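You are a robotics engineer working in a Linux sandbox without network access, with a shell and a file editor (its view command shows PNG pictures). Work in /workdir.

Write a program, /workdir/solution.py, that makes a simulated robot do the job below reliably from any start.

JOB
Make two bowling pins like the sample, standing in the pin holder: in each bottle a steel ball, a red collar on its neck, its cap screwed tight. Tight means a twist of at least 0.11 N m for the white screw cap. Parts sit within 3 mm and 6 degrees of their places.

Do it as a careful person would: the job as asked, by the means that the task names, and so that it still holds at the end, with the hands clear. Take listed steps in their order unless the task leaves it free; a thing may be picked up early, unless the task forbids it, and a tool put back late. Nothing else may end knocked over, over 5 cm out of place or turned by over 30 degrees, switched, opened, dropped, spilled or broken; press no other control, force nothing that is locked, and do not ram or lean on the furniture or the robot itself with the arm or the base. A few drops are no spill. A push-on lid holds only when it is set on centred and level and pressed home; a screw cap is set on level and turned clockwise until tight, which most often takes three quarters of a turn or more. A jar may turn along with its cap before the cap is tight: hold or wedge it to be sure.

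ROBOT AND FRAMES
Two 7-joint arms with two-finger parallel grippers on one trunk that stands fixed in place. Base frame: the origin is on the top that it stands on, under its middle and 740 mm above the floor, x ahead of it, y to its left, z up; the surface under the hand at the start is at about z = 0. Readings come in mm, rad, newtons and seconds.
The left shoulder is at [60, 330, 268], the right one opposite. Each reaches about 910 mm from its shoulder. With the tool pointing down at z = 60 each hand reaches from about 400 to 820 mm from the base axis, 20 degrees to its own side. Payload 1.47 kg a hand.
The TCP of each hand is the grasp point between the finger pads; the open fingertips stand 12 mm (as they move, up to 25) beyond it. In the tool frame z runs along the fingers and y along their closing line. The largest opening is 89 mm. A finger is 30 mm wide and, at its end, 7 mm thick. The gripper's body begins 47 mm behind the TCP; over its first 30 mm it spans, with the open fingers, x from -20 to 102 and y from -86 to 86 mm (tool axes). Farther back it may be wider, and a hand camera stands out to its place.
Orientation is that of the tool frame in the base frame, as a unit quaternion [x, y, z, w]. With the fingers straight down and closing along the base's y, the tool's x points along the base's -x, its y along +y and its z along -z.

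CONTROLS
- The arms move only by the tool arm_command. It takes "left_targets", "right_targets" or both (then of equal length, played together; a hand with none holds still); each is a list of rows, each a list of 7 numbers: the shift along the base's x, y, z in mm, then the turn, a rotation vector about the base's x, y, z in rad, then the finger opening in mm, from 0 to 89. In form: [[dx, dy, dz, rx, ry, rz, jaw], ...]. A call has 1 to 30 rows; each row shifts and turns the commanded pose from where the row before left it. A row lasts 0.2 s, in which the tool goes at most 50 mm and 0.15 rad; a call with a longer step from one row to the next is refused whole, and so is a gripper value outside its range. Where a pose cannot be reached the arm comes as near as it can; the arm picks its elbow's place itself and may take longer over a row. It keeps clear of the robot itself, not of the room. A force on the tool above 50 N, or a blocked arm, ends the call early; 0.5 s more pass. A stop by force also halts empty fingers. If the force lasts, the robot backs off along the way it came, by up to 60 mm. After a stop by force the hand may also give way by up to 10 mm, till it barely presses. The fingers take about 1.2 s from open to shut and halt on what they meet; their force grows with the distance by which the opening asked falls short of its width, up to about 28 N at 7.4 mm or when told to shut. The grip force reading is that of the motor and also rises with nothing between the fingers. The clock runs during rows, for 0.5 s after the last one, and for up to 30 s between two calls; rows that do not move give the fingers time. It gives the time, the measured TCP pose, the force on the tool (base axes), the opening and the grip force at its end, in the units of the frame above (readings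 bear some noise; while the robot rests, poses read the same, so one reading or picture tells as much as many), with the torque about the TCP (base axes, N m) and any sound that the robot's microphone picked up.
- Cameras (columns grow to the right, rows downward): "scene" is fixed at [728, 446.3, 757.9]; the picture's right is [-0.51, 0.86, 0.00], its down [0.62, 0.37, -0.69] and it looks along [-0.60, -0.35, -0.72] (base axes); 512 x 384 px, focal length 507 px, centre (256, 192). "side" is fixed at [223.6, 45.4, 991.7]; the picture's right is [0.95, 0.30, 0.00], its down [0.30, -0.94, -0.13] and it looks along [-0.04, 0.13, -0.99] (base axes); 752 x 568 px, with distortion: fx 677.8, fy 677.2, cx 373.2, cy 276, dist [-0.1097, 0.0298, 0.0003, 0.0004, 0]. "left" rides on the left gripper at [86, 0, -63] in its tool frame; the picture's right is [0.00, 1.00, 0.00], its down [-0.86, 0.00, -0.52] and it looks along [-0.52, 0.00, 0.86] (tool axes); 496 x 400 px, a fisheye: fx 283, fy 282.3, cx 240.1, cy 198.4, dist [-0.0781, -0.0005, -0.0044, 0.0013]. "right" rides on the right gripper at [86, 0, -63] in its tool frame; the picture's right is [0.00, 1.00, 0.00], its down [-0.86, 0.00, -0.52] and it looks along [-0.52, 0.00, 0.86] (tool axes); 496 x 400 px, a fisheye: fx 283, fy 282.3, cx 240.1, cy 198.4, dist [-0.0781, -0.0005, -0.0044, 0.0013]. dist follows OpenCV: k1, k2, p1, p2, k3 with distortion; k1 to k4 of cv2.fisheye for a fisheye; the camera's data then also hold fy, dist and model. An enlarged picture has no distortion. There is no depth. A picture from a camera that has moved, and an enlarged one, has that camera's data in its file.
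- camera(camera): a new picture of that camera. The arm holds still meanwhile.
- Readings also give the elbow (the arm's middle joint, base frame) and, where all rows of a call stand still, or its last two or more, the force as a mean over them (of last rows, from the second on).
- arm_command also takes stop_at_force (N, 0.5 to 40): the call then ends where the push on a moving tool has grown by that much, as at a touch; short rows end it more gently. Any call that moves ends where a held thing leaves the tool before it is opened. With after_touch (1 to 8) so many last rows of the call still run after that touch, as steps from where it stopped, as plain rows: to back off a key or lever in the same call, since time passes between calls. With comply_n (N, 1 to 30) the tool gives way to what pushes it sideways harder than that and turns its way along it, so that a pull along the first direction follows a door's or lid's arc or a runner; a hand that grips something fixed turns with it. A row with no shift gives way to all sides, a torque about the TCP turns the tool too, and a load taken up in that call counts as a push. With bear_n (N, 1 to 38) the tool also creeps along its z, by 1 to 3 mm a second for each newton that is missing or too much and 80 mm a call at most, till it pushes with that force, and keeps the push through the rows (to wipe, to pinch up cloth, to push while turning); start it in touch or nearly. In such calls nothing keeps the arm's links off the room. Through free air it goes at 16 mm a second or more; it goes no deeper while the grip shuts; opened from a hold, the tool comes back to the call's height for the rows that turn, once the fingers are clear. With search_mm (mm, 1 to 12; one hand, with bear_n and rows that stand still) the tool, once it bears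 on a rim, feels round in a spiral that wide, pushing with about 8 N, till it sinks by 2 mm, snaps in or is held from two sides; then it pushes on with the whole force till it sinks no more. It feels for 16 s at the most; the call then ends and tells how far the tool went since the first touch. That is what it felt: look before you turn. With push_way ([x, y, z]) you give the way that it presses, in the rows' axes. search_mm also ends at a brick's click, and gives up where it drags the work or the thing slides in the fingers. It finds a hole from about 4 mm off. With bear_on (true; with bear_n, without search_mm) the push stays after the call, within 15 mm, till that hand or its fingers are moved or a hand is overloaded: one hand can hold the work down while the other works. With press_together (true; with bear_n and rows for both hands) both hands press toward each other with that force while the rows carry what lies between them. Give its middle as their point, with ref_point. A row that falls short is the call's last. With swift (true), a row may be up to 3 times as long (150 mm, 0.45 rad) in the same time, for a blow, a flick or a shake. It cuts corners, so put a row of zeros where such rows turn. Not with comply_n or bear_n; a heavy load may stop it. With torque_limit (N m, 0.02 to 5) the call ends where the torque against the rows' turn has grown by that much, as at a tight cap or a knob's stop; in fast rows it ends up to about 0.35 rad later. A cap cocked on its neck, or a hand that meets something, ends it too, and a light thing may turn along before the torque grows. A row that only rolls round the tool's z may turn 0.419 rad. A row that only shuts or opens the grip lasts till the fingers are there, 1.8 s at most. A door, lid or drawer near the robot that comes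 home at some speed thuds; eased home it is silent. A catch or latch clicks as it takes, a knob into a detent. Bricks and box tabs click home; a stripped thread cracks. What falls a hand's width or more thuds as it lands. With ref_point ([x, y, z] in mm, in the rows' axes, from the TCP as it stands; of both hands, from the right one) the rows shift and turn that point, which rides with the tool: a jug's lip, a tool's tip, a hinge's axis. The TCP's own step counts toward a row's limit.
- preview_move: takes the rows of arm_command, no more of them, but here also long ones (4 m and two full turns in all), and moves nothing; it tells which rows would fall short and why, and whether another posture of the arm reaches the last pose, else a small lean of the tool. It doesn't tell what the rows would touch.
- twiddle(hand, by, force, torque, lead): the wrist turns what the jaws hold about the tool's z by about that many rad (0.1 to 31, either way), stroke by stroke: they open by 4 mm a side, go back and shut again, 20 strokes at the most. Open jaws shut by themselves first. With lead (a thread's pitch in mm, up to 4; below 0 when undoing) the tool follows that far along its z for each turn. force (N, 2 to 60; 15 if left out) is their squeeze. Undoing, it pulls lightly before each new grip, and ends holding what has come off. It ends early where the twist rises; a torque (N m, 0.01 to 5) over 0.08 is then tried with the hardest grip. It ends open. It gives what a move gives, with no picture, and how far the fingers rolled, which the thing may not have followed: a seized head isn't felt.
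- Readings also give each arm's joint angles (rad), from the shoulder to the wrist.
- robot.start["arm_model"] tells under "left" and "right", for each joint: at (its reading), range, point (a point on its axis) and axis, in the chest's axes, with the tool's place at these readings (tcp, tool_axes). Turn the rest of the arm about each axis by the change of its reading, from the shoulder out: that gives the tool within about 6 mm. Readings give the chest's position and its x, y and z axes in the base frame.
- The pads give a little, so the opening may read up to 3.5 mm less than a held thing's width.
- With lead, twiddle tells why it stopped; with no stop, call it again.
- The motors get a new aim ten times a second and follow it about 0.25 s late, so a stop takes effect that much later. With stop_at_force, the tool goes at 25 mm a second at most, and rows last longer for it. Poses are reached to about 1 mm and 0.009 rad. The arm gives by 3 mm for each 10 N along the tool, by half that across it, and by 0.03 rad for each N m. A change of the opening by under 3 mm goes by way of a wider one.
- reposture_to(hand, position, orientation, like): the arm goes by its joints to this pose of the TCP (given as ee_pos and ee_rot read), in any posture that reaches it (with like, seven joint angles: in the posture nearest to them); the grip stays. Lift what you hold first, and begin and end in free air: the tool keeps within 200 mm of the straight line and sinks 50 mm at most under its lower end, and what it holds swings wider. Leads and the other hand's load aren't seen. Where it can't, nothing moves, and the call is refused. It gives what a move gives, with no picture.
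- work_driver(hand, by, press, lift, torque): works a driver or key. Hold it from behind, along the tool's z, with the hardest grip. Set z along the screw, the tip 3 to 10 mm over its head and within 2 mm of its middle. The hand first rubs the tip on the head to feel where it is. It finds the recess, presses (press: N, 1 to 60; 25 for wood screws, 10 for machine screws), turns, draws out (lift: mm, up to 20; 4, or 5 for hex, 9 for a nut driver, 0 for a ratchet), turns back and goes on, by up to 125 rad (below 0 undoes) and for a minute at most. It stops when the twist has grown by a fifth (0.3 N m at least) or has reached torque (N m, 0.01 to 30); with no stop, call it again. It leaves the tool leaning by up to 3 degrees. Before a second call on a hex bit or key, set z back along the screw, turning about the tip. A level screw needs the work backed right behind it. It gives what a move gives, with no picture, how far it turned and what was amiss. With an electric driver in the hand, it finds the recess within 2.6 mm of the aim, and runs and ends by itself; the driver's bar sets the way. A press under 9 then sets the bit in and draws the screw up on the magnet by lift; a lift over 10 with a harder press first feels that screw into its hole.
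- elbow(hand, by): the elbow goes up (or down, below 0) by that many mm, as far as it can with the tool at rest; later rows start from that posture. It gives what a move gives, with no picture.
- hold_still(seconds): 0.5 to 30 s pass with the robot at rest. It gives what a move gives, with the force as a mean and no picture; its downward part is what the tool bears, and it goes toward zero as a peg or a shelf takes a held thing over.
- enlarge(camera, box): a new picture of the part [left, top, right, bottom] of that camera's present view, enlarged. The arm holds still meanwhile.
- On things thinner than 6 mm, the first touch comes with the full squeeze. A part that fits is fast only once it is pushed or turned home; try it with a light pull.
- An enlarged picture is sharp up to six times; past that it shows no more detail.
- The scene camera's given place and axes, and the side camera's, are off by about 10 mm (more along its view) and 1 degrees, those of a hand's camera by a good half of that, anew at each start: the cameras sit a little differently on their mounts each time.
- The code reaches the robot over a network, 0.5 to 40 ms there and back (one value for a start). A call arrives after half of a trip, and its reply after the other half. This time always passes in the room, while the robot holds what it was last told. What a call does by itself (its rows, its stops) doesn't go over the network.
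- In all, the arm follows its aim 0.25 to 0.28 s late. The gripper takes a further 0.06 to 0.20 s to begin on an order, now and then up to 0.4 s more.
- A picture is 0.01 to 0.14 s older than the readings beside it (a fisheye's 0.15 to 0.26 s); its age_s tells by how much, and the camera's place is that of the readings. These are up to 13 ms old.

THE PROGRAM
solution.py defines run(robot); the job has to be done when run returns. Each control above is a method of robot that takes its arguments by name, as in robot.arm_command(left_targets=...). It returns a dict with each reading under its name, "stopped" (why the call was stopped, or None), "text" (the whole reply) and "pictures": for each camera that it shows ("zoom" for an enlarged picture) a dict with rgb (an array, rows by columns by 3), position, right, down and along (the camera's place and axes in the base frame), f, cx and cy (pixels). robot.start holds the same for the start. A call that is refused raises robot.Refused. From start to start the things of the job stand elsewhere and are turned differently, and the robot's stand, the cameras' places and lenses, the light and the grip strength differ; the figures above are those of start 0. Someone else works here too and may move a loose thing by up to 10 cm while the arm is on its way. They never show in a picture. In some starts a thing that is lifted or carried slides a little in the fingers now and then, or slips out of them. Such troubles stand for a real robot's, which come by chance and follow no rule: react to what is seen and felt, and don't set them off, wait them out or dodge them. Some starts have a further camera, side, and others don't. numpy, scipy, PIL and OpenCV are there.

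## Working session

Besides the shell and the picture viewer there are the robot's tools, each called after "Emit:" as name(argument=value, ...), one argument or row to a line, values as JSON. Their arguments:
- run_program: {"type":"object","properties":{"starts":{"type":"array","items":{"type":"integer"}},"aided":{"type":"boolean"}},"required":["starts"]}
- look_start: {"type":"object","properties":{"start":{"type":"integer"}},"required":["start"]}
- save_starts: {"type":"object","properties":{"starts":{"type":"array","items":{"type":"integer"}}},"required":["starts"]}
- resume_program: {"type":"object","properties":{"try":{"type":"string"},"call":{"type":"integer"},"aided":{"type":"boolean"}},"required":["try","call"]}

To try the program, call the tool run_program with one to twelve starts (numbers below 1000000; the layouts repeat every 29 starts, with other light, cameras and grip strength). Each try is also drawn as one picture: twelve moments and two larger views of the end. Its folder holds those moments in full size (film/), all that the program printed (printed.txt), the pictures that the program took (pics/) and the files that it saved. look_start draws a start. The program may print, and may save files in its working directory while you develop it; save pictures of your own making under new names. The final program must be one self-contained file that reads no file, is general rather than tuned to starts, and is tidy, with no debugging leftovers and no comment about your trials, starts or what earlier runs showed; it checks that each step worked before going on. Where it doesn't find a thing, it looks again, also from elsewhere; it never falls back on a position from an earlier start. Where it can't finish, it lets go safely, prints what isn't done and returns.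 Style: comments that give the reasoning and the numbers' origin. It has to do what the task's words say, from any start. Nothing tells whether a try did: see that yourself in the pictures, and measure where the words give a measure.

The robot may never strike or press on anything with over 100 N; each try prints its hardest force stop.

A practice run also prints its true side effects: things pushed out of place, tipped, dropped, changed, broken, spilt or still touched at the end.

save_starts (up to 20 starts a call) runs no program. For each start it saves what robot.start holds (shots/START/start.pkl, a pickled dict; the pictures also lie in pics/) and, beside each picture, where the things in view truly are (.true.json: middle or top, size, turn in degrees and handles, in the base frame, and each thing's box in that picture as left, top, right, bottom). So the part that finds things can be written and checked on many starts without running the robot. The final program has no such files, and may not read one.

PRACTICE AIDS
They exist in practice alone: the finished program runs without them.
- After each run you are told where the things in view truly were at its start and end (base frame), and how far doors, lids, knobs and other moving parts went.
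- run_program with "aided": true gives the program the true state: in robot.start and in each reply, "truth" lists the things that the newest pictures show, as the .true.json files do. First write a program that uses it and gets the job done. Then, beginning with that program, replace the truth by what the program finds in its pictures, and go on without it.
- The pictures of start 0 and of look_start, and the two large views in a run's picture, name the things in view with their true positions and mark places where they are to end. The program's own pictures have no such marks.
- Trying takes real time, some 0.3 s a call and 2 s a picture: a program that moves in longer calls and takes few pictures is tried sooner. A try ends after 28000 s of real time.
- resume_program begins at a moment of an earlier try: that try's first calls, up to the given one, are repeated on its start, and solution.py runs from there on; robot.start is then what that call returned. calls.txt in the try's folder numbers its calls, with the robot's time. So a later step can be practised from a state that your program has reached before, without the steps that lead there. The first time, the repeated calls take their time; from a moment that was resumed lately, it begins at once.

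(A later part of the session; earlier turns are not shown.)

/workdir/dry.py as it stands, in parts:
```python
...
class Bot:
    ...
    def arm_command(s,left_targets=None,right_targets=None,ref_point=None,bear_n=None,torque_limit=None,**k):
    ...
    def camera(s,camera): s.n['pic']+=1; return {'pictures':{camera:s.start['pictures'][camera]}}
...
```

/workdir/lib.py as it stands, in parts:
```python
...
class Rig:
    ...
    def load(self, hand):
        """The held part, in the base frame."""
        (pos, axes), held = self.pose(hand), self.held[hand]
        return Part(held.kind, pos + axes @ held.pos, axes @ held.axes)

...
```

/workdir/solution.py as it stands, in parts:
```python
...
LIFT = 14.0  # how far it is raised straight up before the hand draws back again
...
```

Emit:
run_program(
  starts=[289,40113,51877,62904,73551,84210,95066,106733,217480,328195,439862,540529],
  aided=true,
)

```text
start 289: the program ran to its end; ended at 624 s after 373 calls; force stops 0; side effects: none; picture: runs/068_start289/film.png
truly, at the start (base frame, mm): empty white bottle middle [381.0, 169.0, 56.0], turned -90.0 degrees; steel ball middle [388.0, 404.0, 8.0], turned -44.0 degrees; red collar middle [358.0, 485.0, 11.0], turned 124.0 degrees; empty white bottle middle [250.0, 103.0, 62.0], turned 63.0 degrees; steel ball middle [113.0, 192.0, 8.0], turned -90.0 degrees; red collar middle [314.0, 332.0, 11.0], turned 34.0 degrees; white screw cap middle [398.0, 579.0, 10.0], turned -77.0 degrees; white screw cap middle [74.0, 452.0, 10.0], turned 146.0 degrees; green long-sleeved shirt middle [269.0, -101.0, 26.0]; pin work board middle [260.0, 310.0, 73.0], turned 90.0 degrees; red t-shirt middle [298.0, 730.0, 22.0]; pin holder middle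 [220.0, 310.0, 15.0], turned 90.0 degrees
truly, at the end (base frame, mm): empty white bottle middle [220.0, 355.0, 68.0], turned -130.0 degrees; steel ball middle [220.0, 355.0, 24.0], turned -60.0 degrees; red collar middle [219.0, 354.0, 101.0], turned 5.0 degrees; empty white bottle middle [221.0, 269.0, 68.0], turned 64.0 degrees; steel ball middle [221.0, 269.0, 24.0], turned -60.0 degrees; red collar middle [222.0, 269.0, 101.0], turned 59.0 degrees; white screw cap middle [220.0, 355.0, 118.0], turned -44.0 degrees; white screw cap middle [221.0, 269.0, 118.0], turned -161.0 degrees; red t-shirt middle [298.0, 730.0, 22.0]; green long-sleeved shirt middle [269.0, -101.0, 26.0]
Setback: the collar slipped out of the left hand
Both pins are made.

start 40113: the program ran to its end; ended at 502 s after 320 calls; force stops 0; side effects: none; picture: runs/068_start40113/film.png
truly, at the start (base frame, mm): empty white bottle middle [252.0, -44.0, 62.0], turned 141.0 degrees; steel ball middle [296.0, 133.0, 14.0], turned 142.0 degrees; red collar middle [374.0, 256.0, 8.0], turned -143.0 degrees; empty white bottle middle [335.0, 38.0, 62.0], turned 155.0 degrees; steel ball middle [114.0, 13.0, 8.0], turned -159.0 degrees; red collar middle [87.0, 60.0, 5.0], turned 5.0 degrees; white screw cap middle [409.0, 155.0, 10.0], turned -32.0 degrees; white screw cap middle [303.0, 364.0, 15.0], turned -130.0 degrees; red t-shirt middle [298.0, 530.0, 22.0]; pin work board middle [260.0, 110.0, 73.0], turned 90.0 degrees; pin holder middle [220.0, 110.0, 15.0], turned 90.0 degrees; green long-sleeved shirt middle [269.0, -301.0, 26.0]
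truly, at the end (base frame, mm): empty white bottle middle [217.0, 71.0, 68.0], turned 141.0 degrees; steel ball middle [221.0, 157.0, 24.0], turned 163.0 degrees; red collar middle [222.0, 157.0, 101.0], turned -115.0 degrees; empty white bottle middle [221.0, 157.0, 68.0], turned -177.0 degrees; steel ball middle [217.0, 71.0, 24.0], turned -81.0 degrees; red collar middle [217.0, 72.0, 101.0], turned -10.0 degrees; white screw cap middle [217.0, 71.0, 118.0], turned 153.0 degrees; white screw cap middle [221.0, 157.0, 118.0], turned 180.0 degrees; red t-shirt middle [298.0, 530.0, 22.0]; green long-sleeved shirt middle [269.0, -301.0, 26.0]
Both pins are made.

start 51877: the program ran to its end; ended at 502 s after 325 calls; force stops 0; side effects: none; picture: runs/068_start51877/film.png
truly, at the start (base frame, mm): empty white bottle middle [399.0, -32.0, 56.0], turned -49.0 degrees; steel ball middle [377.0, 277.0, 8.0], turned -126.0 degrees; red collar middle [113.0, 230.0, 5.0], turned 71.0 degrees; empty white bottle middle [136.0, -44.0, 56.0], turned 14.0 degrees; steel ball middle [395.0, 76.0, 8.0], turned -104.0 degrees; red collar middle [344.0, 99.0, 11.0], turned -97.0 degrees; white screw cap middle [256.0, 278.0, 16.0], turned -14.0 degrees; white screw cap middle [149.0, 85.0, 13.0], turned 60.0 degrees; red t-shirt middle [298.0, 530.0, 22.0]; pin work board middle [260.0, 110.0, 73.0], turned 90.0 degrees; pin holder middle [220.0, 110.0, 15.0], turned 90.0 degrees
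truly, at the end (base frame, mm): empty white bottle middle [222.0, 156.0, 68.0], turned -40.0 degrees; steel ball middle [222.0, 156.0, 24.0], turned 150.0 degrees; red collar middle [221.0, 156.0, 101.0], turned 83.0 degrees; empty white bottle middle [221.0, 69.0, 68.0], turned 48.0 degrees; steel ball middle [221.0, 69.0, 24.0], turned -37.0 degrees; red collar middle [222.0, 69.0, 101.0], turned -127.0 degrees; white screw cap middle [222.0, 156.0, 118.0], turned 143.0 degrees; white screw cap middle [221.0, 69.0, 118.0], turned -130.0 degrees; red t-shirt middle [298.0, 530.0, 22.0]; green long-sleeved shirt middle [269.0, -301.0, 26.0]
Both pins are made.

start 62904: the program ran to its end; ended at 578 s after 372 calls; force stops 0; side effects: none; picture: runs/068_start62904/film.png
truly, at the start (base frame, mm): empty white bottle middle [403.0, 145.0, 56.0], turned -33.0 degrees; steel ball middle [275.0, 322.0, 24.0], turned 157.0 degrees; red collar middle [265.0, 310.0, 11.0], turned 90.0 degrees; empty white bottle middle [416.0, 241.0, 56.0], turned -29.0 degrees; steel ball middle [319.0, 102.0, 14.0], turned 108.0 degrees; red collar middle [362.0, 328.0, 10.0], turned 77.0 degrees; white screw cap middle [325.0, 10.0, 16.0], turned -15.0 degrees; white screw cap middle [96.0, 141.0, 10.0], turned 164.0 degrees; red t-shirt middle [298.0, 530.0, 22.0]; pin work board middle [260.0, 110.0, 73.0], turned 90.0 degrees; pin holder middle [220.0, 110.0, 15.0], turned 90.0 degrees
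truly, at the end (base frame, mm): empty white bottle middle [220.0, 67.0, 68.0], turned -51.0 degrees; steel ball middle [219.0, 154.0, 24.0], turned -132.0 degrees; red collar middle [219.0, 68.0, 101.0], turned 103.0 degrees; empty white bottle middle [219.0, 154.0, 68.0], turned -53.0 degrees; steel ball middle [220.0, 67.0, 24.0], turned 75.0 degrees; red collar middle [219.0, 155.0, 101.0], turned 97.0 degrees; white screw cap middle [220.0, 67.0, 118.0], turned 174.0 degrees; white screw cap middle [219.0, 154.0, 118.0], turned -38.0 degrees; red t-shirt middle [298.0, 530.0, 22.0]; green long-sleeved shirt middle [269.0, -301.0, 26.0]
Setback: the right hand did not get hold of the collar
Both pins are made.

start 73551: the program ran to its end; ended at 505 s after 323 calls; force stops 0; side effects: none; picture: runs/068_start73551/film.png
truly, at the start (base frame, mm): empty white bottle middle [105.0, 143.0, 56.0], turned 3.0 degrees; steel ball middle [192.0, 359.0, 8.0], turned 106.0 degrees; red collar middle [336.0, 398.0, 11.0], turned 154.0 degrees; empty white bottle middle [345.0, -36.0, 62.0], turned 102.0 degrees; steel ball middle [184.0, 210.0, 8.0], turned -168.0 degrees; red collar middle [403.0, 260.0, 11.0], turned -58.0 degrees; white screw cap middle [394.0, 387.0, 16.0], turned 4.0 degrees; white screw cap middle [448.0, -10.0, 10.0], turned -2.0 degrees; red t-shirt middle [348.0, 580.0, 22.0]; pin work board middle [310.0, 160.0, 73.0], turned 90.0 degrees; folded t-shirt middle [89.0, 550.0, 31.0], turned 91.0 degrees; pin holder middle [270.0, 160.0, 15.0], turned 90.0 degrees; folded t-shirt middle [90.0, 558.0, 10.0], turned 89.0 degrees; green long-sleeved shirt middle [319.0, -251.0, 26.0]
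truly, at the end (base frame, mm): empty white bottle middle [269.0, 204.0, 68.0], turned -28.0 degrees; steel ball middle [269.0, 204.0, 24.0], turned 155.0 degrees; red collar middle [269.0, 204.0, 101.0], turned 160.0 degrees; empty white bottle middle [269.0, 118.0, 68.0], turned 126.0 degrees; steel ball middle [269.0, 118.0, 24.0], turned -177.0 degrees; red collar middle [268.0, 118.0, 101.0], turned -62.0 degrees; white screw cap middle [269.0, 204.0, 118.0], turned 139.0 degrees; white screw cap middle [269.0, 118.0, 118.0], turned -175.0 degrees; red t-shirt middle [348.0, 580.0, 22.0]; green long-sleeved shirt middle [319.0, -251.0, 26.0]; folded t-shirt middle [89.0, 550.0, 31.0], turned 91.0 degrees; folded t-shirt middle [90.0, 558.0, 10.0], turned 89.0 degrees
Both pins are made.

start 84210: the program ran to its end; ended at 518 s after 328 calls; force stops 0; side effects: none; picture: runs/068_start84210/film.png
truly, at the start (base frame, mm): empty white bottle middle [382.0, -32.0, 62.0], turned 67.0 degrees; steel ball middle [370.0, 328.0, 14.0], turned -141.0 degrees; red collar middle [159.0, 136.0, 5.0], turned 41.0 degrees; empty white bottle middle [136.0, 232.0, 56.0], turned -105.0 degrees; steel ball middle [377.0, 164.0, 14.0], turned -9.0 degrees; red collar middle [464.0, 231.0, 5.0], turned -60.0 degrees; white screw cap middle [352.0, 415.0, 14.0], turned -115.0 degrees; white screw cap middle [464.0, 57.0, 10.0], turned 109.0 degrees; pin work board middle [310.0, 160.0, 73.0], turned 90.0 degrees; pin holder middle [270.0, 160.0, 15.0], turned 90.0 degrees; red t-shirt middle [348.0, 580.0, 22.0]; folded t-shirt middle [89.0, 550.0, 31.0], turned 91.0 degrees; green long-sleeved shirt middle [319.0, -251.0, 26.0]; folded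 t-shirt middle [90.0, 558.0, 10.0], turned 89.0 degrees
truly, at the end (base frame, mm): empty white bottle middle [271.0, 118.0, 68.0], turned 95.0 degrees; steel ball middle [272.0, 204.0, 24.0], turned -141.0 degrees; red collar middle [271.0, 118.0, 101.0], turned 38.0 degrees; empty white bottle middle [272.0, 204.0, 68.0], turned -95.0 degrees; steel ball middle [271.0, 118.0, 24.0], turned 14.0 degrees; red collar middle [273.0, 203.0, 101.0], turned -59.0 degrees; white screw cap middle [272.0, 204.0, 118.0], turned 70.0 degrees; white screw cap middle [271.0, 118.0, 118.0], turned -40.0 degrees; red t-shirt middle [348.0, 580.0, 22.0]; green long-sleeved shirt middle [319.0, -251.0, 26.0]; folded t-shirt middle [89.0, 550.0, 31.0], turned 91.0 degrees; folded t-shirt middle [90.0, 558.0, 10.0], turned 89.0 degrees
Both pins are made.

start 95066: the program ran to its end; ended at 507 s after 321 calls; force stops 0; side effects: none; picture: runs/068_start95066/film.png
truly, at the start (base frame, mm): empty white bottle middle [457.0, 204.0, 56.0], turned 149.0 degrees; steel ball middle [201.0, 239.0, 8.0], turned 22.0 degrees; red collar middle [120.0, 233.0, 5.0], turned 141.0 degrees; empty white bottle middle [403.0, -5.0, 62.0], turned 33.0 degrees; steel ball middle [181.0, 121.0, 8.0], turned 163.0 degrees; red collar middle [390.0, 385.0, 11.0], turned 20.0 degrees; white screw cap middle [307.0, -56.0, 16.0], turned -141.0 degrees; white screw cap middle [282.0, 420.0, 13.0], turned -163.0 degrees; red t-shirt middle [348.0, 580.0, 22.0]; pin work board middle [310.0, 160.0, 73.0], turned 90.0 degrees; pin holder middle [270.0, 160.0, 15.0], turned 90.0 degrees; folded t-shirt middle [89.0, 550.0, 31.0], turned 91.0 degrees; folded t-shirt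 middle [90.0, 558.0, 10.0], turned 89.0 degrees; green long-sleeved shirt middle [319.0, -251.0, 26.0]
truly, at the end (base frame, mm): empty white bottle middle [271.0, 202.0, 68.0], turned 177.0 degrees; steel ball middle [271.0, 202.0, 24.0], turned 69.0 degrees; red collar middle [271.0, 116.0, 101.0], turned -123.0 degrees; empty white bottle middle [271.0, 116.0, 68.0], turned 83.0 degrees; steel ball middle [271.0, 116.0, 24.0], turned 119.0 degrees; red collar middle [271.0, 202.0, 101.0], turned -21.0 degrees; white screw cap middle [271.0, 116.0, 118.0], turned 67.0 degrees; white screw cap middle [271.0, 202.0, 118.0], turned 14.0 degrees; red t-shirt middle [348.0, 580.0, 22.0]; green long-sleeved shirt middle [319.0, -251.0, 26.0]; folded t-shirt middle [89.0, 550.0, 31.0], turned 91.0 degrees; folded t-shirt middle [90.0, 558.0, 10.0], turned 89.0 degrees
Both pins are made.

start 106733: the program ran to its end; ended at 526 s after 336 calls; force stops 0; side effects: none; picture: runs/068_start106733/film.png
truly, at the start (base frame, mm): empty white bottle middle [125.0, 244.0, 56.0], turned -2.0 degrees; steel ball middle [180.0, 396.0, 14.0], turned -6.0 degrees; red collar middle [325.0, 261.0, 11.0], turned -86.0 degrees; empty white bottle middle [405.0, 236.0, 56.0], turned -67.0 degrees; steel ball middle [265.0, 391.0, 14.0], turned 143.0 degrees; red collar middle [300.0, 492.0, 5.0], turned 9.0 degrees; white screw cap middle [307.0, -15.0, 16.0], turned 66.0 degrees; white screw cap middle [108.0, 56.0, 10.0], turned -124.0 degrees; folded t-shirt middle [39.0, 600.0, 31.0], turned 91.0 degrees; folded t-shirt middle [39.0, 608.0, 10.0], turned 89.0 degrees; red t-shirt middle [298.0, 630.0, 22.0]; pin work board middle [260.0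, 210.0, 73.0], turned 90.0 degrees; pin holder middle [220.0, 210.0, 15.0], turned 90.0 degrees; green long-sleeved shirt middle [269.0, -201.0, 26.0]
truly, at the end (base frame, mm): empty white bottle middle [222.0, 253.0, 68.0], turned 70.0 degrees; steel ball middle [222.0, 253.0, 24.0], turned 8.0 degrees; red collar middle [222.0, 165.0, 101.0], turned -75.0 degrees; empty white bottle middle [222.0, 166.0, 68.0], turned -86.0 degrees; steel ball middle [222.0, 166.0, 24.0], turned 80.0 degrees; red collar middle [223.0, 253.0, 101.0], turned -80.0 degrees; white screw cap middle [222.0, 166.0, 118.0], turned -77.0 degrees; white screw cap middle [222.0, 253.0, 118.0], turned 94.0 degrees; red t-shirt middle [298.0, 630.0, 22.0]; green long-sleeved shirt middle [269.0, -201.0, 26.0]
Both pins are made.

start 217480: the program ran to its end; ended at 510 s after 326 calls; force stops 0; side effects: none; picture: runs/068_start217480/film.png
truly, at the start (base frame, mm): empty white bottle middle [417.0, 217.0, 56.0], turned 63.0 degrees; steel ball middle [126.0, 29.0, 8.0], turned -29.0 degrees; red collar middle [363.0, 137.0, 10.0], turned -146.0 degrees; empty white bottle middle [101.0, 173.0, 56.0], turned 66.0 degrees; steel ball middle [273.0, -39.0, 14.0], turned -163.0 degrees; red collar middle [355.0, 367.0, 11.0], turned 130.0 degrees; white screw cap middle [355.0, -49.0, 16.0], turned -5.0 degrees; white screw cap middle [283.0, 43.0, 16.0], turned 148.0 degrees; green long-sleeved shirt middle [269.0, -251.0, 26.0]; pin holder middle [220.0, 160.0, 15.0], turned 90.0 degrees; pin work board middle [260.0, 160.0, 73.0], turned 90.0 degrees; red t-shirt middle [298.0, 580.0, 22.0]
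truly, at the end (base frame, mm): empty white bottle middle [218.0, 204.0, 68.0], turned 90.0 degrees; steel ball middle [218.0, 204.0, 24.0], turned -27.0 degrees; red collar middle [219.0, 118.0, 101.0], turned -113.0 degrees; empty white bottle middle [219.0, 118.0, 68.0], turned 54.0 degrees; steel ball middle [219.0, 118.0, 24.0], turned 152.0 degrees; red collar middle [218.0, 203.0, 101.0], turned 80.0 degrees; white screw cap middle [219.0, 118.0, 118.0], turned -175.0 degrees; white screw cap middle [218.0, 204.0, 118.0], turned 3.0 degrees; red t-shirt middle [298.0, 580.0, 22.0]; green long-sleeved shirt middle [269.0, -251.0, 26.0]
Both pins are made.

start 328195: the program ran to its end; ended at 521 s after 332 calls; force stops 0; side effects: none; picture: runs/068_start328195/film.png
truly, at the start (base frame, mm): empty white bottle middle [453.0, 65.0, 56.0], turned -126.0 degrees; steel ball middle [340.0, 349.0, 14.0], turned 63.0 degrees; red collar middle [454.0, 195.0, 5.0], turned 43.0 degrees; empty white bottle middle [479.0, 144.0, 19.0], turned 88.0 degrees; steel ball middle [271.0, 504.0, 8.0], turned -69.0 degrees; red collar middle [453.0, 316.0, 5.0], turned 167.0 degrees; white screw cap middle [168.0, -16.0, 10.0], turned 125.0 degrees; white screw cap middle [313.0, -28.0, 16.0], turned -54.0 degrees; red t-shirt middle [348.0, 580.0, 22.0]; pin work board middle [310.0, 160.0, 73.0], turned 90.0 degrees; pin holder middle [270.0, 160.0, 15.0], turned 90.0 degrees; green long-sleeved shirt middle [319.0, -251.0, 26.0]; folded t-shirt middle [89.0, 550.0, 31.0], turned 91.0 degrees; folded t-shirt middle [89.0, 558.0, 10.0], turned 89.0 degrees
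truly, at the end (base frame, mm): empty white bottle middle [272.0, 120.0, 68.0], turned -79.0 degrees; steel ball middle [272.0, 120.0, 24.0], turned 9.0 degrees; red collar middle [273.0, 121.0, 101.0], turned 5.0 degrees; empty white bottle middle [271.0, 206.0, 68.0], turned -51.0 degrees; steel ball middle [271.0, 206.0, 24.0], turned -113.0 degrees; red collar middle [272.0, 205.0, 101.0], turned 131.0 degrees; white screw cap middle [271.0, 206.0, 118.0], turned -35.0 degrees; white screw cap middle [272.0, 120.0, 118.0], turned 161.0 degrees; red t-shirt middle [348.0, 580.0, 22.0]; green long-sleeved shirt middle [319.0, -251.0, 26.0]; folded t-shirt middle [89.0, 550.0, 31.0], turned 91.0 degrees; folded t-shirt middle [89.0, 558.0, 10.0], turned 89.0 degrees
Both pins are made.

start 439862: the program ran to its end; ended at 624 s after 404 calls; force stops 0; side effects: pin weight2 on the floor; picture: runs/068_start439862/film.png
truly, at the start (base frame, mm): empty white bottle middle [341.0, 136.0, 62.0], turned 26.0 degrees; steel ball middle [132.0, 44.0, 8.0], turned 49.0 degrees; red collar middle [110.0, 234.0, 5.0], turned -30.0 degrees; empty white bottle middle [392.0, 254.0, 56.0], turned -177.0 degrees; steel ball middle [381.0, 73.0, 8.0], turned -82.0 degrees; red collar middle [372.0, 375.0, 9.0], turned 160.0 degrees; white screw cap middle [352.0, 309.0, 16.0], turned 164.0 degrees; white screw cap middle [286.0, 270.0, 16.0], turned -91.0 degrees; red t-shirt middle [298.0, 630.0, 22.0]; pin holder middle [220.0, 210.0, 15.0], turned 90.0 degrees; pin work board middle [260.0, 210.0, 73.0], turned 90.0 degrees; green long-sleeved shirt middle [269.0, -201.0, 26.0]
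truly, at the end (base frame, mm): empty white bottle middle [219.0, 168.0, 68.0], turned 26.0 degrees; steel ball middle [219.0, 168.0, 24.0], turned 65.0 degrees; red collar middle [219.0, 168.0, 101.0], turned -20.0 degrees; empty white bottle middle [242.0, 238.0, 43.0], turned -120.0 degrees; steel ball middle [1000.0, -180.0, -732.0], turned -7.0 degrees; red collar middle [373.0, 375.0, 8.0], turned 161.0 degrees; white screw cap middle [352.0, 309.0, 16.0], turned 164.0 degrees; white screw cap middle [219.0, 168.0, 118.0], turned 94.0 degrees; red t-shirt middle [298.0, 630.0, 22.0]; green long-sleeved shirt middle [269.0, -201.0, 26.0]
Setback: the bottle is no longer where it was seen
Setback: no bottle was found
Setback: no bottle was found
Setback: no bottle was found
Setback: the fingers met something on their way to the bottle
Not done for one pin: put the bottle in, put the ball in, put the collar in, put the cap in, tighten the cap

start 540529: the program ran to its end; ended at 527 s after 330 calls; force stops 0; side effects: none; picture: runs/068_start540529/film.png
truly, at the start (base frame, mm): empty white bottle middle [278.0, 125.0, 62.0], turned 102.0 degrees; steel ball middle [196.0, 228.0, 8.0], turned 166.0 degrees; red collar middle [452.0, 206.0, 5.0], turned -2.0 degrees; empty white bottle middle [355.0, 57.0, 62.0], turned -177.0 degrees; steel ball middle [335.0, 341.0, 14.0], turned -79.0 degrees; red collar middle [459.0, 328.0, 5.0], turned -35.0 degrees; white screw cap middle [420.0, 102.0, 13.0], turned -26.0 degrees; white screw cap middle [97.0, 429.0, 10.0], turned 94.0 degrees; pin work board middle [310.0, 260.0, 73.0], turned 90.0 degrees; red t-shirt middle [348.0, 680.0, 22.0]; green long-sleeved shirt middle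 [319.0, -151.0, 26.0]; pin holder middle [270.0, 260.0, 15.0], turned 90.0 degrees
truly, at the end (base frame, mm): empty white bottle middle [271.0, 302.0, 68.0], turned 116.0 degrees; steel ball middle [271.0, 216.0, 24.0], turned -120.0 degrees; red collar middle [270.0, 216.0, 101.0], turned 15.0 degrees; empty white bottle middle [271.0, 216.0, 68.0], turned -172.0 degrees; steel ball middle [271.0, 302.0, 24.0], turned -156.0 degrees; red collar middle [271.0, 302.0, 101.0], turned -78.0 degrees; white screw cap middle [271.0, 216.0, 118.0], turned -169.0 degrees; white screw cap middle [271.0, 302.0, 118.0], turned -152.0 degrees; red t-shirt middle [348.0, 680.0, 22.0]; green long-sleeved shirt middle [319.0, -151.0, 26.0]; folded t-shirt middle [89.0, 650.0, 31.0], turned 91.0 degrees; folded t-shirt middle [90.0, 658.0, 10.0], turned 89.0 degrees
Both pins are made.
```

```bash
cd /workdir && grep -v "   fit" runs/068_start439862/log.txt | grep -B22 -m1 "SETBACK in adv" | cut -c1-190; cat > t76.py <<'E'
import pickle,numpy as np,sys
from scipy.spatial.transform import Rotation as Ro
R=pickle.load(open('runs/%s/readings.pkl'%sys.argv[1],'rb')); h=sys.argv[2]
for r in R:
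    if int(sys.argv[3])<=r['n']<=int(sys.argv[4]):
        p=np.array(r[h+'_ee_pos']); A=Ro.from_quat(r[h+'_ee_rot']).as_matrix()
        print(r['n'],r['t'],p,'lean %.0f'%np.degrees(np.arcsin(-A[2,0])),r[h+'_gripper_width'],r[h+'_force'],[(t['name'][-4:],[int(c) for c in t['centre']],t['tilt'],t['yaw'],((t['centre']-p)@A).round(0).tolist()) for t in r['truth'] or [] if t['name'].endswith(('bottle','ball')) and np.linalg.norm((t['centre']-p)[:2])<70],[l for l in r['text'].split('\n') if 'sound' in l or 'thud' in l])
E
```

```text
 104  144 #98       rep r 0  [362.7, 70.7, 110.5] F [0.3, 0.2, -0.7] Tz -0.01 0.03 w 36.1 q7 1.283  
 106  146 #102       arm r 3  [372.9, 70.0, 77.2] F [0.1, 0.2, -0.1] Tz -0.04 -0.01 w 36.1 q7 1.279  
 107  149 #103       arm r 12 {'stop_at_force': 6.0} [383.1, 71.9, 30.5] F [0.1, 0.6, -0.6] Tz -0.01 0.01 w 36.1 q7 1.33  
 107  150 #104       arm r 2  [384.3, 70.8, 30.5] F [-0.3, 0.0, -1.2] Tz 0.03 0.02 w 36.1 q7 1.326  
 108  151 #105       arm r 2  [384.3, 70.6, 29.4] F [-1.0, -0.4, -0.2] Tz -0.01 0.02 w 36.1 q7 1.328  
 108  152 #106       arm r 1  [384.1, 70.8, 28.6] F [-0.24, -0.03, 0.06] Tz 0.0 0.0 w 16.0 q7 1.33  
 109  154 #107       arm r 5 {'stop_at_force': 15} [384.6, 71.3, 43.2] F [-0.3, 0.3, 0.7] Tz -0.01 -0.04 w 16.0 q7 1.309  
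 109  155 #108       arm r 4  [361.2, 70.1, 111.4] F [-0.2, -0.2, -0.1] Tz -0.01 -0.03 w 16.0 q7 1.278  
 109  155 #108 fit_in right pin1:1 
 110  157 #109       rep r 0  [217.6, 250.3, 186.3] F [0.2, 0.2, -0.2] Tz 0.01 0.02 w 16.0 q7 0.358  
 112  158 #111       arm r 2  [220.4, 255.9, 172.2] F [0.1, -0.6, 0.2] Tz -0.01 -0.04 w 16.0 q7 0.354  
 113  160 #112       arm r 4 {'stop_at_force': 6.0} [222.0, 255.3, 161.8] F [0.0, 0.2, 0.7] Tz 0.0 -0.01 w 16.0 q7 0.363  
 113  161 #113       arm r 2  [222.0, 255.6, 158.4] F [-0.5, 0.5, -0.8] Tz 0.01 -0.01 w 16.0 q7 0.365  
 113  162 #114       arm r 2  [220.7, 255.4, 158.3] F [0.2, -0.7, -0.7] Tz 0.01 0.0 w 16.0 q7 0.367  
 114  164 #115       arm r 8 {'bear_n': 4.0} [220.6, 256.4, 151.7] F [-0.43, 0.01, 2.61] Tz -0.02 -0.01 w 16.0 q7 0.37  
 116  167 #116       arm r 13 {'bear_n': 6.0} [220.6, 257.0, 151.4] F [-0.44, -0.28, 5.29] Tz -0.03 -0.05 w 19.1 q7 0.377  
 117  168 #117       arm r 1  [220.5, 257.2, 151.7] F [-0.13, -0.15, 2.31] Tz 0.02 -0.01 w 29.9 q7 0.379  
 118  170 #118       arm r 5  [215.8, 248.7, 184.0] F [0.2, -1.2, 0.3] Tz 0.02 -0.01 w 29.9 q7 0.372  ['heard: thud']
 118  171 #119       arm r 3  [211.5, 242.7, 234.5] F [-0.7, 0.8, 0.2] Tz 0.01 -0.02 w 29.9 q7 0.356  
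 118  171 #119 is_home pin1:1 ball right
 119  172 #120       rep r 0  [192.9, 203.6, 173.3] F [-0.5, -0.7, -0.6] Tz 0.01 0.0 w 29.9 q7 0.531  
 121  172 #121 SETBACK in is_home the bottle is no longer where it was seen
 121  172 #121 SETBACK in advance the bottle is no longer where it was seen
```

```bash
cd /workdir && python3 t76.py 068_start439862 right 110 119; grep -E "#110 +fit" runs/068_start439862/log.txt | cut -c1-170 | tail -4
```

```text
111 158.4 [220.4 255.9 172.2] lean -15 16.0 [0.1, -0.6, 0.2] [('ttle', [220, 253, 68], 0, -147.0, [-29.0, 1.0, 100.0]), ('ball', [219, 253, 152], 17, -22.0, [-8.0, 0.0, 19.0])] []
112 159.7 [222.  255.3 161.8] lean -15 16.0 [0.0, 0.2, 0.7] [('ttle', [220, 253, 68], 0, -147.0, [-28.0, -1.0, 90.0]), ('ball', [220, 253, 141], 17, -22.0, [-8.0, -1.0, 19.0])] []
113 160.7 [222.  255.6 158.4] lean -15 16.0 [-0.5, 0.5, -0.8] [('ttle', [220, 253, 68], 0, -147.0, [-27.0, -1.0, 86.0]), ('ball', [220, 253, 138], 17, -22.0, [-8.0, -0.0, 19.0])] []
114 161.6 [220.7 255.4 158.3] lean -15 16.0 [0.2, -0.7, -0.7] [('ttle', [220, 253, 68], 0, -147.0, [-26.0, 0.0, 86.0]), ('ball', [219, 253, 138], 17, -22.0, [-8.0, -0.0, 19.0])] []
115 163.7 [220.6 256.4 151.7] lean -15 16.0 [-0.3, -0.2, 4.3] [('ttle', [220, 253, 68], 0, -147.0, [-25.0, 1.0, 80.0]), ('ball', [219, 254, 131], 17, -21.0, [-8.0, -0.0, 19.0])] []
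116 167.0 [220.6 257.  151.4] lean -15 19.1 [-1.0, 0.2, 6.3] [('ttle', [221, 252, 68], 1, -147.0, [-26.0, 2.0, 79.0]), ('ball', [220, 254, 128], 22, -21.0, [-9.0, 1.0, 22.0])] []
117 168.5 [220.5 257.2 151.7] lean -15 29.9 [-0.1, -0.1, 2.1] [('ttle', [224, 251, 69], 4, -146.0, [-25.0, 6.0, 79.0]), ('ball', [225, 251, 129], 25, -21.0, [-9.0, 7.0, 21.0])] []
118 170.1 [215.8 248.7 184. ] lean -15 29.9 [0.2, -1.2, 0.3] [('ttle', [250, 238, 51], 66, -141.0, [-28.0, 34.0, 131.0]), ('ball', [220, 254, 26], 89, 115.0, [-35.0, 0.0, 154.0])] ['heard: thud']
119 171.2 [211.5 242.7 234.5] lean -15 29.9 [-0.7, 0.8, 0.2] [('ttle', [250, 238, 51], 66, -141.0, [-33.0, 35.0, 181.0]), ('ball', [220, 254, 26], 89, 115.0, [-40.0, 1.0, 205.0])] []
 112  157 #110    fit aim<fit_in v23 ball 0.44/36 [212.8 237.8 169.4] moved [-0.3 -4.7 -3.8] tilt 0.3 ('true', [216.0, 248.0, 165.0], 17)
 112  157 #110    fit aim<fit_in v23 ball 0.22/41 [224.6 253.3 189.8] moved [ 8.5  5.6 15. ] tilt 0.3 ('true', [216.0, 248.0, 165.0], 17)
 112  157 #110    fit aim<fit_in v23 ball 0.69/45 [217.4 246.2 166.1] moved [-1.5 -6.5 -6.6] tilt 0.3 ('true', [216.0, 248.0, 165.0], 17)
 112  157 #110    fit locate<aim v23 bottle 0.98/298 [220.6 251.3  67.4] moved [ 1.  -2.  -0.6] tilt 0.0 ('true', [220.0, 253.0, 68.0], 0)
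```

```bash
cd /workdir && cat > t66.py <<'E'
# all ball drops: the bottle before, after the first opening, and after the hand has left
import pickle, numpy as np,glob,sys
from scipy.spatial.transform import Rotation as Ro
out=[]
for d in sorted(glob.glob('runs/%s*/readings.pkl'%sys.argv[1])):
    R=[r for r in pickle.load(open(d,'rb')) if r.get('truth') and r['name']=='arm_command']
    for i,r in enumerate(R[1:-3],1):
        for h in('left','right'):
            w0,w1=R[i-1][h+'_gripper_width'],r[h+'_gripper_width']
            if 14<w0<17.5 and w1>18 and r[h+'_ee_pos'][2]>130:
                p=np.array(r[h+'_ee_pos']); A=Ro.from_quat(r[h+'_ee_rot']).as_matrix()
                def near(r,k):
                    T=[t for t in r['truth'] if t['name'].endswith(k) and np.linalg.norm((p-t['centre'])[:2])<60]; return min(T,key=lambda t:np.linalg.norm((p-t['centre'])[:2])) if T else None
                B=[near(R[i+k],'bottle') for k in (-1,0,1,2)]; S=[near(R[i+k],'ball') for k in (-1,0,1,2)]
                if not all(B): continue
                out.append((abs((B[3]['yaw']-B[0]['yaw']+180)%360-180),[b['tilt'] for b in B],[int(s['centre'][2]) if s else 0 for s in S],round(np.degrees(np.arcsin(-A[2,0]))),w1,round(((B[0]['centre']-p)@A)[1].item(),1),d[5:-13]))
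a=np.array([o[0] for o in out]); print(len(out),'yaw',np.percentile(a,[25,50,75,90,97]),'stuck',sum(o[2][1]>100 for o in out))
for o in sorted(out):
    if o[2][1]>100 or max(o[1][1:])>1 or o[0]>int(sys.argv[2]): print(*o)
E
python3 t66.py '02' 40; python3 t66.py '03[0-6]' 40;  python3 t66.py '0[45]' 40; python3 t66.py '06[78]' 10
```

```text
39 yaw [0.  0.  1.5 4.  7. ] stuck 1
0.0 [0, 2, 0, 0] [130, 24, 24, 24] -15 19.9 -0.1 036_start14
1.0 [1, 2, 0, 0] [130, 24, 24, 24] -14 18.9 -0.8 036_start2
3.0 [1, 2, 0, 0] [131, 128, 24, 24] -15 19.2 -0.1 036_start14
7.0 [0, 29, 29, 29] [134, 28, 28, 28] 0 30.6 -0.9 031_start2
10.0 [0, 68, 68, 68] [134, 27, 27, 27] -15 29.5 -0.5 031_start6
160 yaw [0. 0. 1. 2. 5.] stuck 9
0.0 [0, 0, 3, 0] [130, 24, 24, 24] 0 19.2 0.8 049_start191
0.0 [0, 0, 3, 0] [131, 24, 24, 24] 30 18.9 -0.8 051_start196
0.0 [0, 0, 3, 0] [133, 24, 24, 24] 0 18.8 0.3 047_start162
0.0 [0, 0, 3, 0] [134, 24, 24, 24] 0 18.9 0.7 048_start177
0.0 [0, 1, 3, 0] [131, 24, 24, 24] 15 19.2 1.0 049_start185
0.0 [0, 1, 3, 0] [132, 24, 24, 24] 0 20.2 -0.3 048_start183
0.0 [0, 1, 4, 0] [130, 24, 24, 24] -30 19.3 0.3 047_start167
0.0 [0, 1, 4, 0] [130, 24, 24, 24] 0 19.2 0.6 049_start194
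0.0 [0, 1, 4, 0] [130, 24, 24, 24] 0 19.9 -1.5 051_start207
0.0 [0, 1, 4, 0] [130, 24, 24, 24] 15 19.1 0.2 048_start180
0.0 [0, 1, 4, 0] [130, 24, 25, 24] 0 19.3 1.1 047_start165
0.0 [0, 1, 4, 0] [131, 24, 24, 24] -30 19.3 -0.2 051_start196
0.0 [0, 1, 4, 0] [131, 24, 24, 24] 0 18.6 -0.2 051_start219
0.0 [0, 1, 4, 0] [131, 24, 24, 24] 0 19.3 1.4 048_start160
0.0 [0, 1, 4, 0] [131, 24, 24, 24] 0 20.0 0.0 049_start189
0.0 [0, 1, 4, 0] [131, 24, 25, 24] 15 19.2 -1.0 049_start187
0.0 [0, 1, 4, 0] [131, 24, 25, 24] 15 20.1 0.7 051_start207
0.0 [0, 1, 4, 0] [131, 25, 25, 24] 0 19.2 1.4 051_start218
0.0 [0, 1, 4, 0] [132, 127, 127, 24] 0 20.2 1.7 047_start160
0.0 [0, 1, 4, 0] [133, 24, 24, 24] 15 18.8 0.5 048_start181
0.0 [0, 2, 0, 0] [130, 24, 24, 24] 15 20.2 0.5 041_start144
0.0 [0, 2, 0, 0] [131, 24, 24, 24] -15 19.9 0.4 046_start150
0.0 [0, 2, 0, 0] [131, 24, 24, 24] 15 19.0 0.8 046_start152
0.0 [0, 2, 0, 0] [131, 24, 24, 24] 30 19.9 -0.7 041_start129
0.0 [0, 2, 0, 0] [131, 25, 24, 24] 0 18.7 -0.5 051_start209
0.0 [1, 1, 3, 0] [133, 24, 24, 24] 15 19.0 -0.1 047_start158
0.0 [1, 2, 0, 0] [131, 24, 24, 24] -15 20.0 0.2 040_start112
1.0 [0, 1, 0, 0] [128, 127, 24, 24] -15 19.6 -0.5 041_start120
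1.0 [0, 1, 0, 0] [130, 127, 24, 24] -15 19.2 1.4 048_start176
1.0 [0, 1, 4, 0] [126, 24, 24, 24] -45 19.3 0.1 049_start185
1.0 [0, 1, 4, 0] [129, 24, 24, 24] -30 19.2 0.4 047_start159
1.0 [0, 1, 4, 0] [130, 24, 24, 24] -30 19.2 0.7 049_start188
1.0 [0, 1, 4, 0] [130, 24, 25, 24] 0 19.1 -0.1 047_start166
1.0 [0, 1, 4, 0] [131, 24, 24, 24] 0 18.8 -0.9 048_start181
1.0 [0, 1, 4, 0] [131, 24, 25, 24] -30 20.0 0.1 051_start215
1.0 [0, 2, 0, 0] [129, 24, 24, 24] -15 19.2 0.0 049_start190
1.0 [0, 2, 0, 0] [131, 24, 24, 24] 15 19.2 0.4 056_start2911
1.0 [0, 3, 0, 0] [130, 24, 24, 24] -30 19.1 0.7 049_start188
1.0 [0, 4, 0, 0] [131, 25, 24, 24] -15 19.9 0.1 047_start164
1.0 [0, 11, 0, 0] [131, 27, 24, 24] -15 19.2 1.6 056_start2910
2.0 [0, 1, 4, 0] [131, 128, 128, 24] -15 19.3 1.2 048_start179
2.0 [0, 2, 0, 0] [130, 24, 24, 24] -15 19.3 -0.6 047_start161
2.0 [0, 2, 3, 0] [135, 25, 24, 24] 0 18.5 1.5 048_start177
2.0 [1, 4, 0, 0] [131, 25, 24, 24] -15 19.0 -0.5 051_start209
3.0 [0, 5, 0, 0] [130, 25, 24, 24] 15 19.1 0.8 051_start214
3.0 [0, 8, 0, 0] [130, 26, 24, 24] -15 19.5 0.3 040_start92
4.0 [0, 2, 0, 0] [131, 128, 24, 24] -15 19.1 1.5 041_start130
4.0 [1, 2, 5, 0] [130, 129, 129, 24] -15 19.3 -0.5 049_start194
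4.0 [1, 3, 0, 0] [131, 25, 24, 24] 0 19.1 -0.5 047_start160
5.0 [0, 1, 0, 0] [130, 127, 24, 24] -15 20.0 -1.3 048_start178
8.0 [0, 1, 4, 0] [130, 128, 128, 24] -15 19.3 1.4 049_start179
10.0 [0, 1, 0, 0] [130, 126, 24, 24] 0 19.1 1.6 041_start125
44 yaw [0. 0. 1. 1. 3.] stuck 2
0.0 [0, 0, 3, 0] [131, 23, 24, 24] 0 20.1 -1.5 067_start276
0.0 [0, 0, 3, 0] [131, 23, 24, 24] 0 20.3 0.9 068_start51877
0.0 [0, 0, 3, 0] [131, 23, 24, 24] 15 20.2 0.4 067_start289
0.0 [0, 0, 3, 0] [131, 24, 24, 24] -30 19.2 -0.9 067_start273
0.0 [0, 0, 3, 0] [131, 24, 24, 24] -15 19.1 -2.3 068_start95066
0.0 [0, 0, 3, 0] [131, 24, 24, 24] 0 19.8 1.2 068_start84210
0.0 [0, 0, 3, 0] [131, 24, 24, 24] 15 19.3 1.4 068_start289
0.0 [0, 0, 4, 0] [131, 24, 24, 24] 15 19.3 0.2 067_start2911
0.0 [0, 0, 4, 0] [131, 24, 25, 24] 0 19.1 1.4 067_start263
0.0 [0, 0, 4, 0] [132, 24, 24, 24] 0 19.1 0.8 067_start264
0.0 [0, 1, 3, 0] [127, 24, 24, 24] -45 19.3 0.8 067_start2911
0.0 [0, 1, 4, 0] [131, 24, 24, 24] 30 19.3 -1.2 068_start106733
0.0 [0, 1, 5, 0] [131, 24, 25, 24] 15 19.3 0.7 068_start73551
0.0 [0, 2, 0, 0] [131, 24, 24, 24] 15 19.4 -0.4 067_start289
1.0 [0, 0, 3, 0] [131, 24, 24, 24] 0 20.1 -2.1 068_start73551
1.0 [0, 0, 4, 0] [130, 24, 24, 24] -15 19.5 -0.6 068_start217480
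1.0 [0, 0, 4, 0] [130, 24, 25, 24] -15 19.5 0.4 067_start261
1.0 [1, 1, 4, 0] [131, 24, 25, 24] 15 19.8 0.2 068_start40113
2.0 [0, 1, 3, 0] [130, 24, 24, 24] -16 19.8 1.0 068_start84210
3.0 [1, 2, 5, 0] [132, 129, 129, 24] -15 19.1 0.3 067_start261
6.0 [0, 1, 4, 66] [131, 128, 129, 26] -15 19.1 1.1 068_start439862Traceback (most recent call last):
  File "/workdir/t66.py", line 17, in <module>
    a=np.array([o[0] for o in out]); print(len(out),'yaw',np.percentile(a,[25,50,75,90,97]),'stuck',sum(o[2][1]>100 for o in out))
                                                          ~~~~~~~~~~~~~^^^^^^^^^^^^^^^^^^^^
    return _quantile_unchecked(
        a, q, axis, out, overwrite_input, method, keepdims, weights)
    return _ureduce(a,
                    func=_quantile_ureduce_func,
    ...<5 lines>...
                    overwrite_input=overwrite_input,
                    method=method)
    r = func(a, **kwargs)
    result = _quantile(arr,
                       quantiles=q,
    ...<2 lines>...
                       out=out,
                       weights=wgt)
    slices_having_nans = np.isnan(arr[-1, ...])
                                  ~~~^^^^^^^^^
IndexError: index -1 is out of bounds for axis 0 with size 0
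```

```bash
cd /workdir && cat > diag3.py <<'E'
import numpy as np,time
from scipy.spatial.transform import Rotation as Ro
def run(robot):
    r=robot.start; h='right' if r['right_gripper_width']<18 else 'left'
    def cmd(rows,**k): return robot.arm_command(**{h+'_targets':[[*map(float,x)] for x in rows]},**k)
    p=np.array(r[h+'_ee_pos'])
    def near(r,k):
        T=[t for t in r['truth'] if t['name'].endswith(k)]; return min(T,key=lambda t:np.linalg.norm((p-t['centre'])[:2]))
    r=cmd([[0,0,LIFT,0,0,0,0],[0]*7])
    for _ in range(3):
        e=(np.array(near(r,'bottle')['centre'])-near(r,'ball')['centre'])[:2]+OFF
        if abs(e).max()>0.6: r=cmd([[*(0.8*e),0,0,0,0,0],[0]*7])
    print(near(r,'bottle')['centre'],near(r,'ball')['centre'],r[h+'_force'])
    r=cmd([[0,0,0.01,0,0,0,24]]); out=[]
    for k in range(10):
        out.append((near(r,'bottle')['tilt'],int(near(r,'ball')['centre'][2]))); time.sleep(0.03); r=robot.camera(camera=h)
    print(out)
E
(cat diag3.py; echo "LIFT=3; OFF=[3,1]") > solution.py
```

```text
(no output)
```

Emit:
resume_program(
  try="068_start439862",
  call=115,
  aided=true,
)

```text
start 439862: the program ran to its end; ended at 169 s after 15 calls; force stops 0; side effects: big pin2 is still touched; picture: runs/069_start439862/film.png
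truly, at the start (base frame, mm): empty white bottle middle [341.0, 136.0, 62.0], turned 26.0 degrees; steel ball middle [132.0, 44.0, 8.0], turned 49.0 degrees; red collar middle [110.0, 234.0, 5.0], turned -30.0 degrees; empty white bottle middle [392.0, 254.0, 56.0], turned -177.0 degrees; steel ball middle [381.0, 73.0, 8.0], turned -82.0 degrees; red collar middle [372.0, 375.0, 9.0], turned 160.0 degrees; white screw cap middle [352.0, 309.0, 16.0], turned 164.0 degrees; white screw cap middle [286.0, 270.0, 16.0], turned -91.0 degrees; red t-shirt middle [298.0, 630.0, 22.0]; pin holder middle [220.0, 210.0, 15.0], turned 90.0 degrees; pin work board middle [260.0, 210.0, 73.0], turned 90.0 degrees; green long-sleeved shirt middle [269.0, -201.0, 26.0]
truly, at the end (base frame, mm): empty white bottle middle [221.0, 167.0, 68.0], turned 27.0 degrees; steel ball middle [221.0, 167.0, 24.0], turned 63.0 degrees; red collar middle [110.0, 234.0, 5.0], turned -30.0 degrees; empty white bottle middle [221.0, 253.0, 68.0], turned -147.0 degrees; steel ball middle [220.0, 253.0, 24.0], turned 121.0 degrees; red collar middle [372.0, 375.0, 9.0], turned 160.0 degrees; white screw cap middle [352.0, 309.0, 16.0], turned 164.0 degrees; white screw cap middle [286.0, 270.0, 16.0], turned -91.0 degrees; pin holder middle [220.0, 210.0, 15.0], turned 90.0 degrees; pin work board middle [260.0, 210.0, 73.0], turned 90.0 degrees; red t-shirt middle [298.0, 630.0, 22.0]; folded t-shirt middle [39.0, 600.0, 31.0], turned 91.0 degrees; folded t-shirt middle [39.0, 608.0, 10.0], turned 89.0 degrees
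[224.0, 252.0, 69.0] [226.0, 253.0, 132.0] [0.2, -0.2, 0.2]
[(1, 24), (1, 24), (1, 24), (1, 24), (1, 24), (1, 24), (1, 24), (1, 24), (1, 24), (1, 24)]
```

```bash
cd /workdir && (sed 's/range(10)/range(5)/' diag3.py; echo "LIFT=5; OFF=[3,1]") > solution.py
```

```text
(no output)
```

Emit:
resume_program(
  try="068_start439862",
  call=115,
  aided=true,
)

```text
start 439862: the program crashed; ended at 168 s after 6 calls; force stops 0; side effects: none; picture: runs/070_start439862/film.png
truly, at the start (base frame, mm): empty white bottle middle [341.0, 136.0, 62.0], turned 26.0 degrees; steel ball middle [132.0, 44.0, 8.0], turned 49.0 degrees; red collar middle [110.0, 234.0, 5.0], turned -30.0 degrees; empty white bottle middle [392.0, 254.0, 56.0], turned -177.0 degrees; steel ball middle [381.0, 73.0, 8.0], turned -82.0 degrees; red collar middle [372.0, 375.0, 9.0], turned 160.0 degrees; white screw cap middle [352.0, 309.0, 16.0], turned 164.0 degrees; white screw cap middle [286.0, 270.0, 16.0], turned -91.0 degrees; red t-shirt middle [298.0, 630.0, 22.0]; pin holder middle [220.0, 210.0, 15.0], turned 90.0 degrees; pin work board middle [260.0, 210.0, 73.0], turned 90.0 degrees; green long-sleeved shirt middle [269.0, -201.0, 26.0]
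truly, at the end (base frame, mm): empty white bottle middle [221.0, 167.0, 68.0], turned 27.0 degrees; red collar middle [110.0, 234.0, 5.0], turned -30.0 degrees; empty white bottle middle [221.0, 253.0, 68.0], turned -157.0 degrees; red collar middle [372.0, 375.0, 9.0], turned 160.0 degrees; white screw cap middle [352.0, 309.0, 16.0], turned 164.0 degrees; white screw cap middle [286.0, 270.0, 16.0], turned -91.0 degrees; pin holder middle [220.0, 210.0, 15.0], turned 90.0 degrees; pin work board middle [260.0, 210.0, 73.0], turned 90.0 degrees; red t-shirt middle [298.0, 630.0, 22.0]; folded t-shirt middle [39.0, 600.0, 31.0], turned 91.0 degrees; folded t-shirt middle [39.0, 608.0, 10.0], turned 89.0 degrees
[220.0, 253.0, 68.0] [224.0, 254.0, 134.0] [-0.2, -0.5, 0.3]
Traceback (most recent call last):
  File "solution.py", line 16, in run
    out.append((near(r,'bottle')['tilt'],int(near(r,'ball')['centre'][2]))); time.sleep(0.03); r=robot.camera(camera=h)
                                             ~~~~^^^^^^^^^^
  File "solution.py", line 8, in near
    T=[t for t in r['truth'] if t['name'].endswith(k)]; return min(T,key=lambda t:np.linalg.norm((p-t['centre'])[:2]))
                                                               ~~~^^^^^^^^^^^^^^^^^^^^^^^^^^^^^^^^^^^^^^^^^^^^^^^^^^^^
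ValueError: min() iterable argument is empty
```

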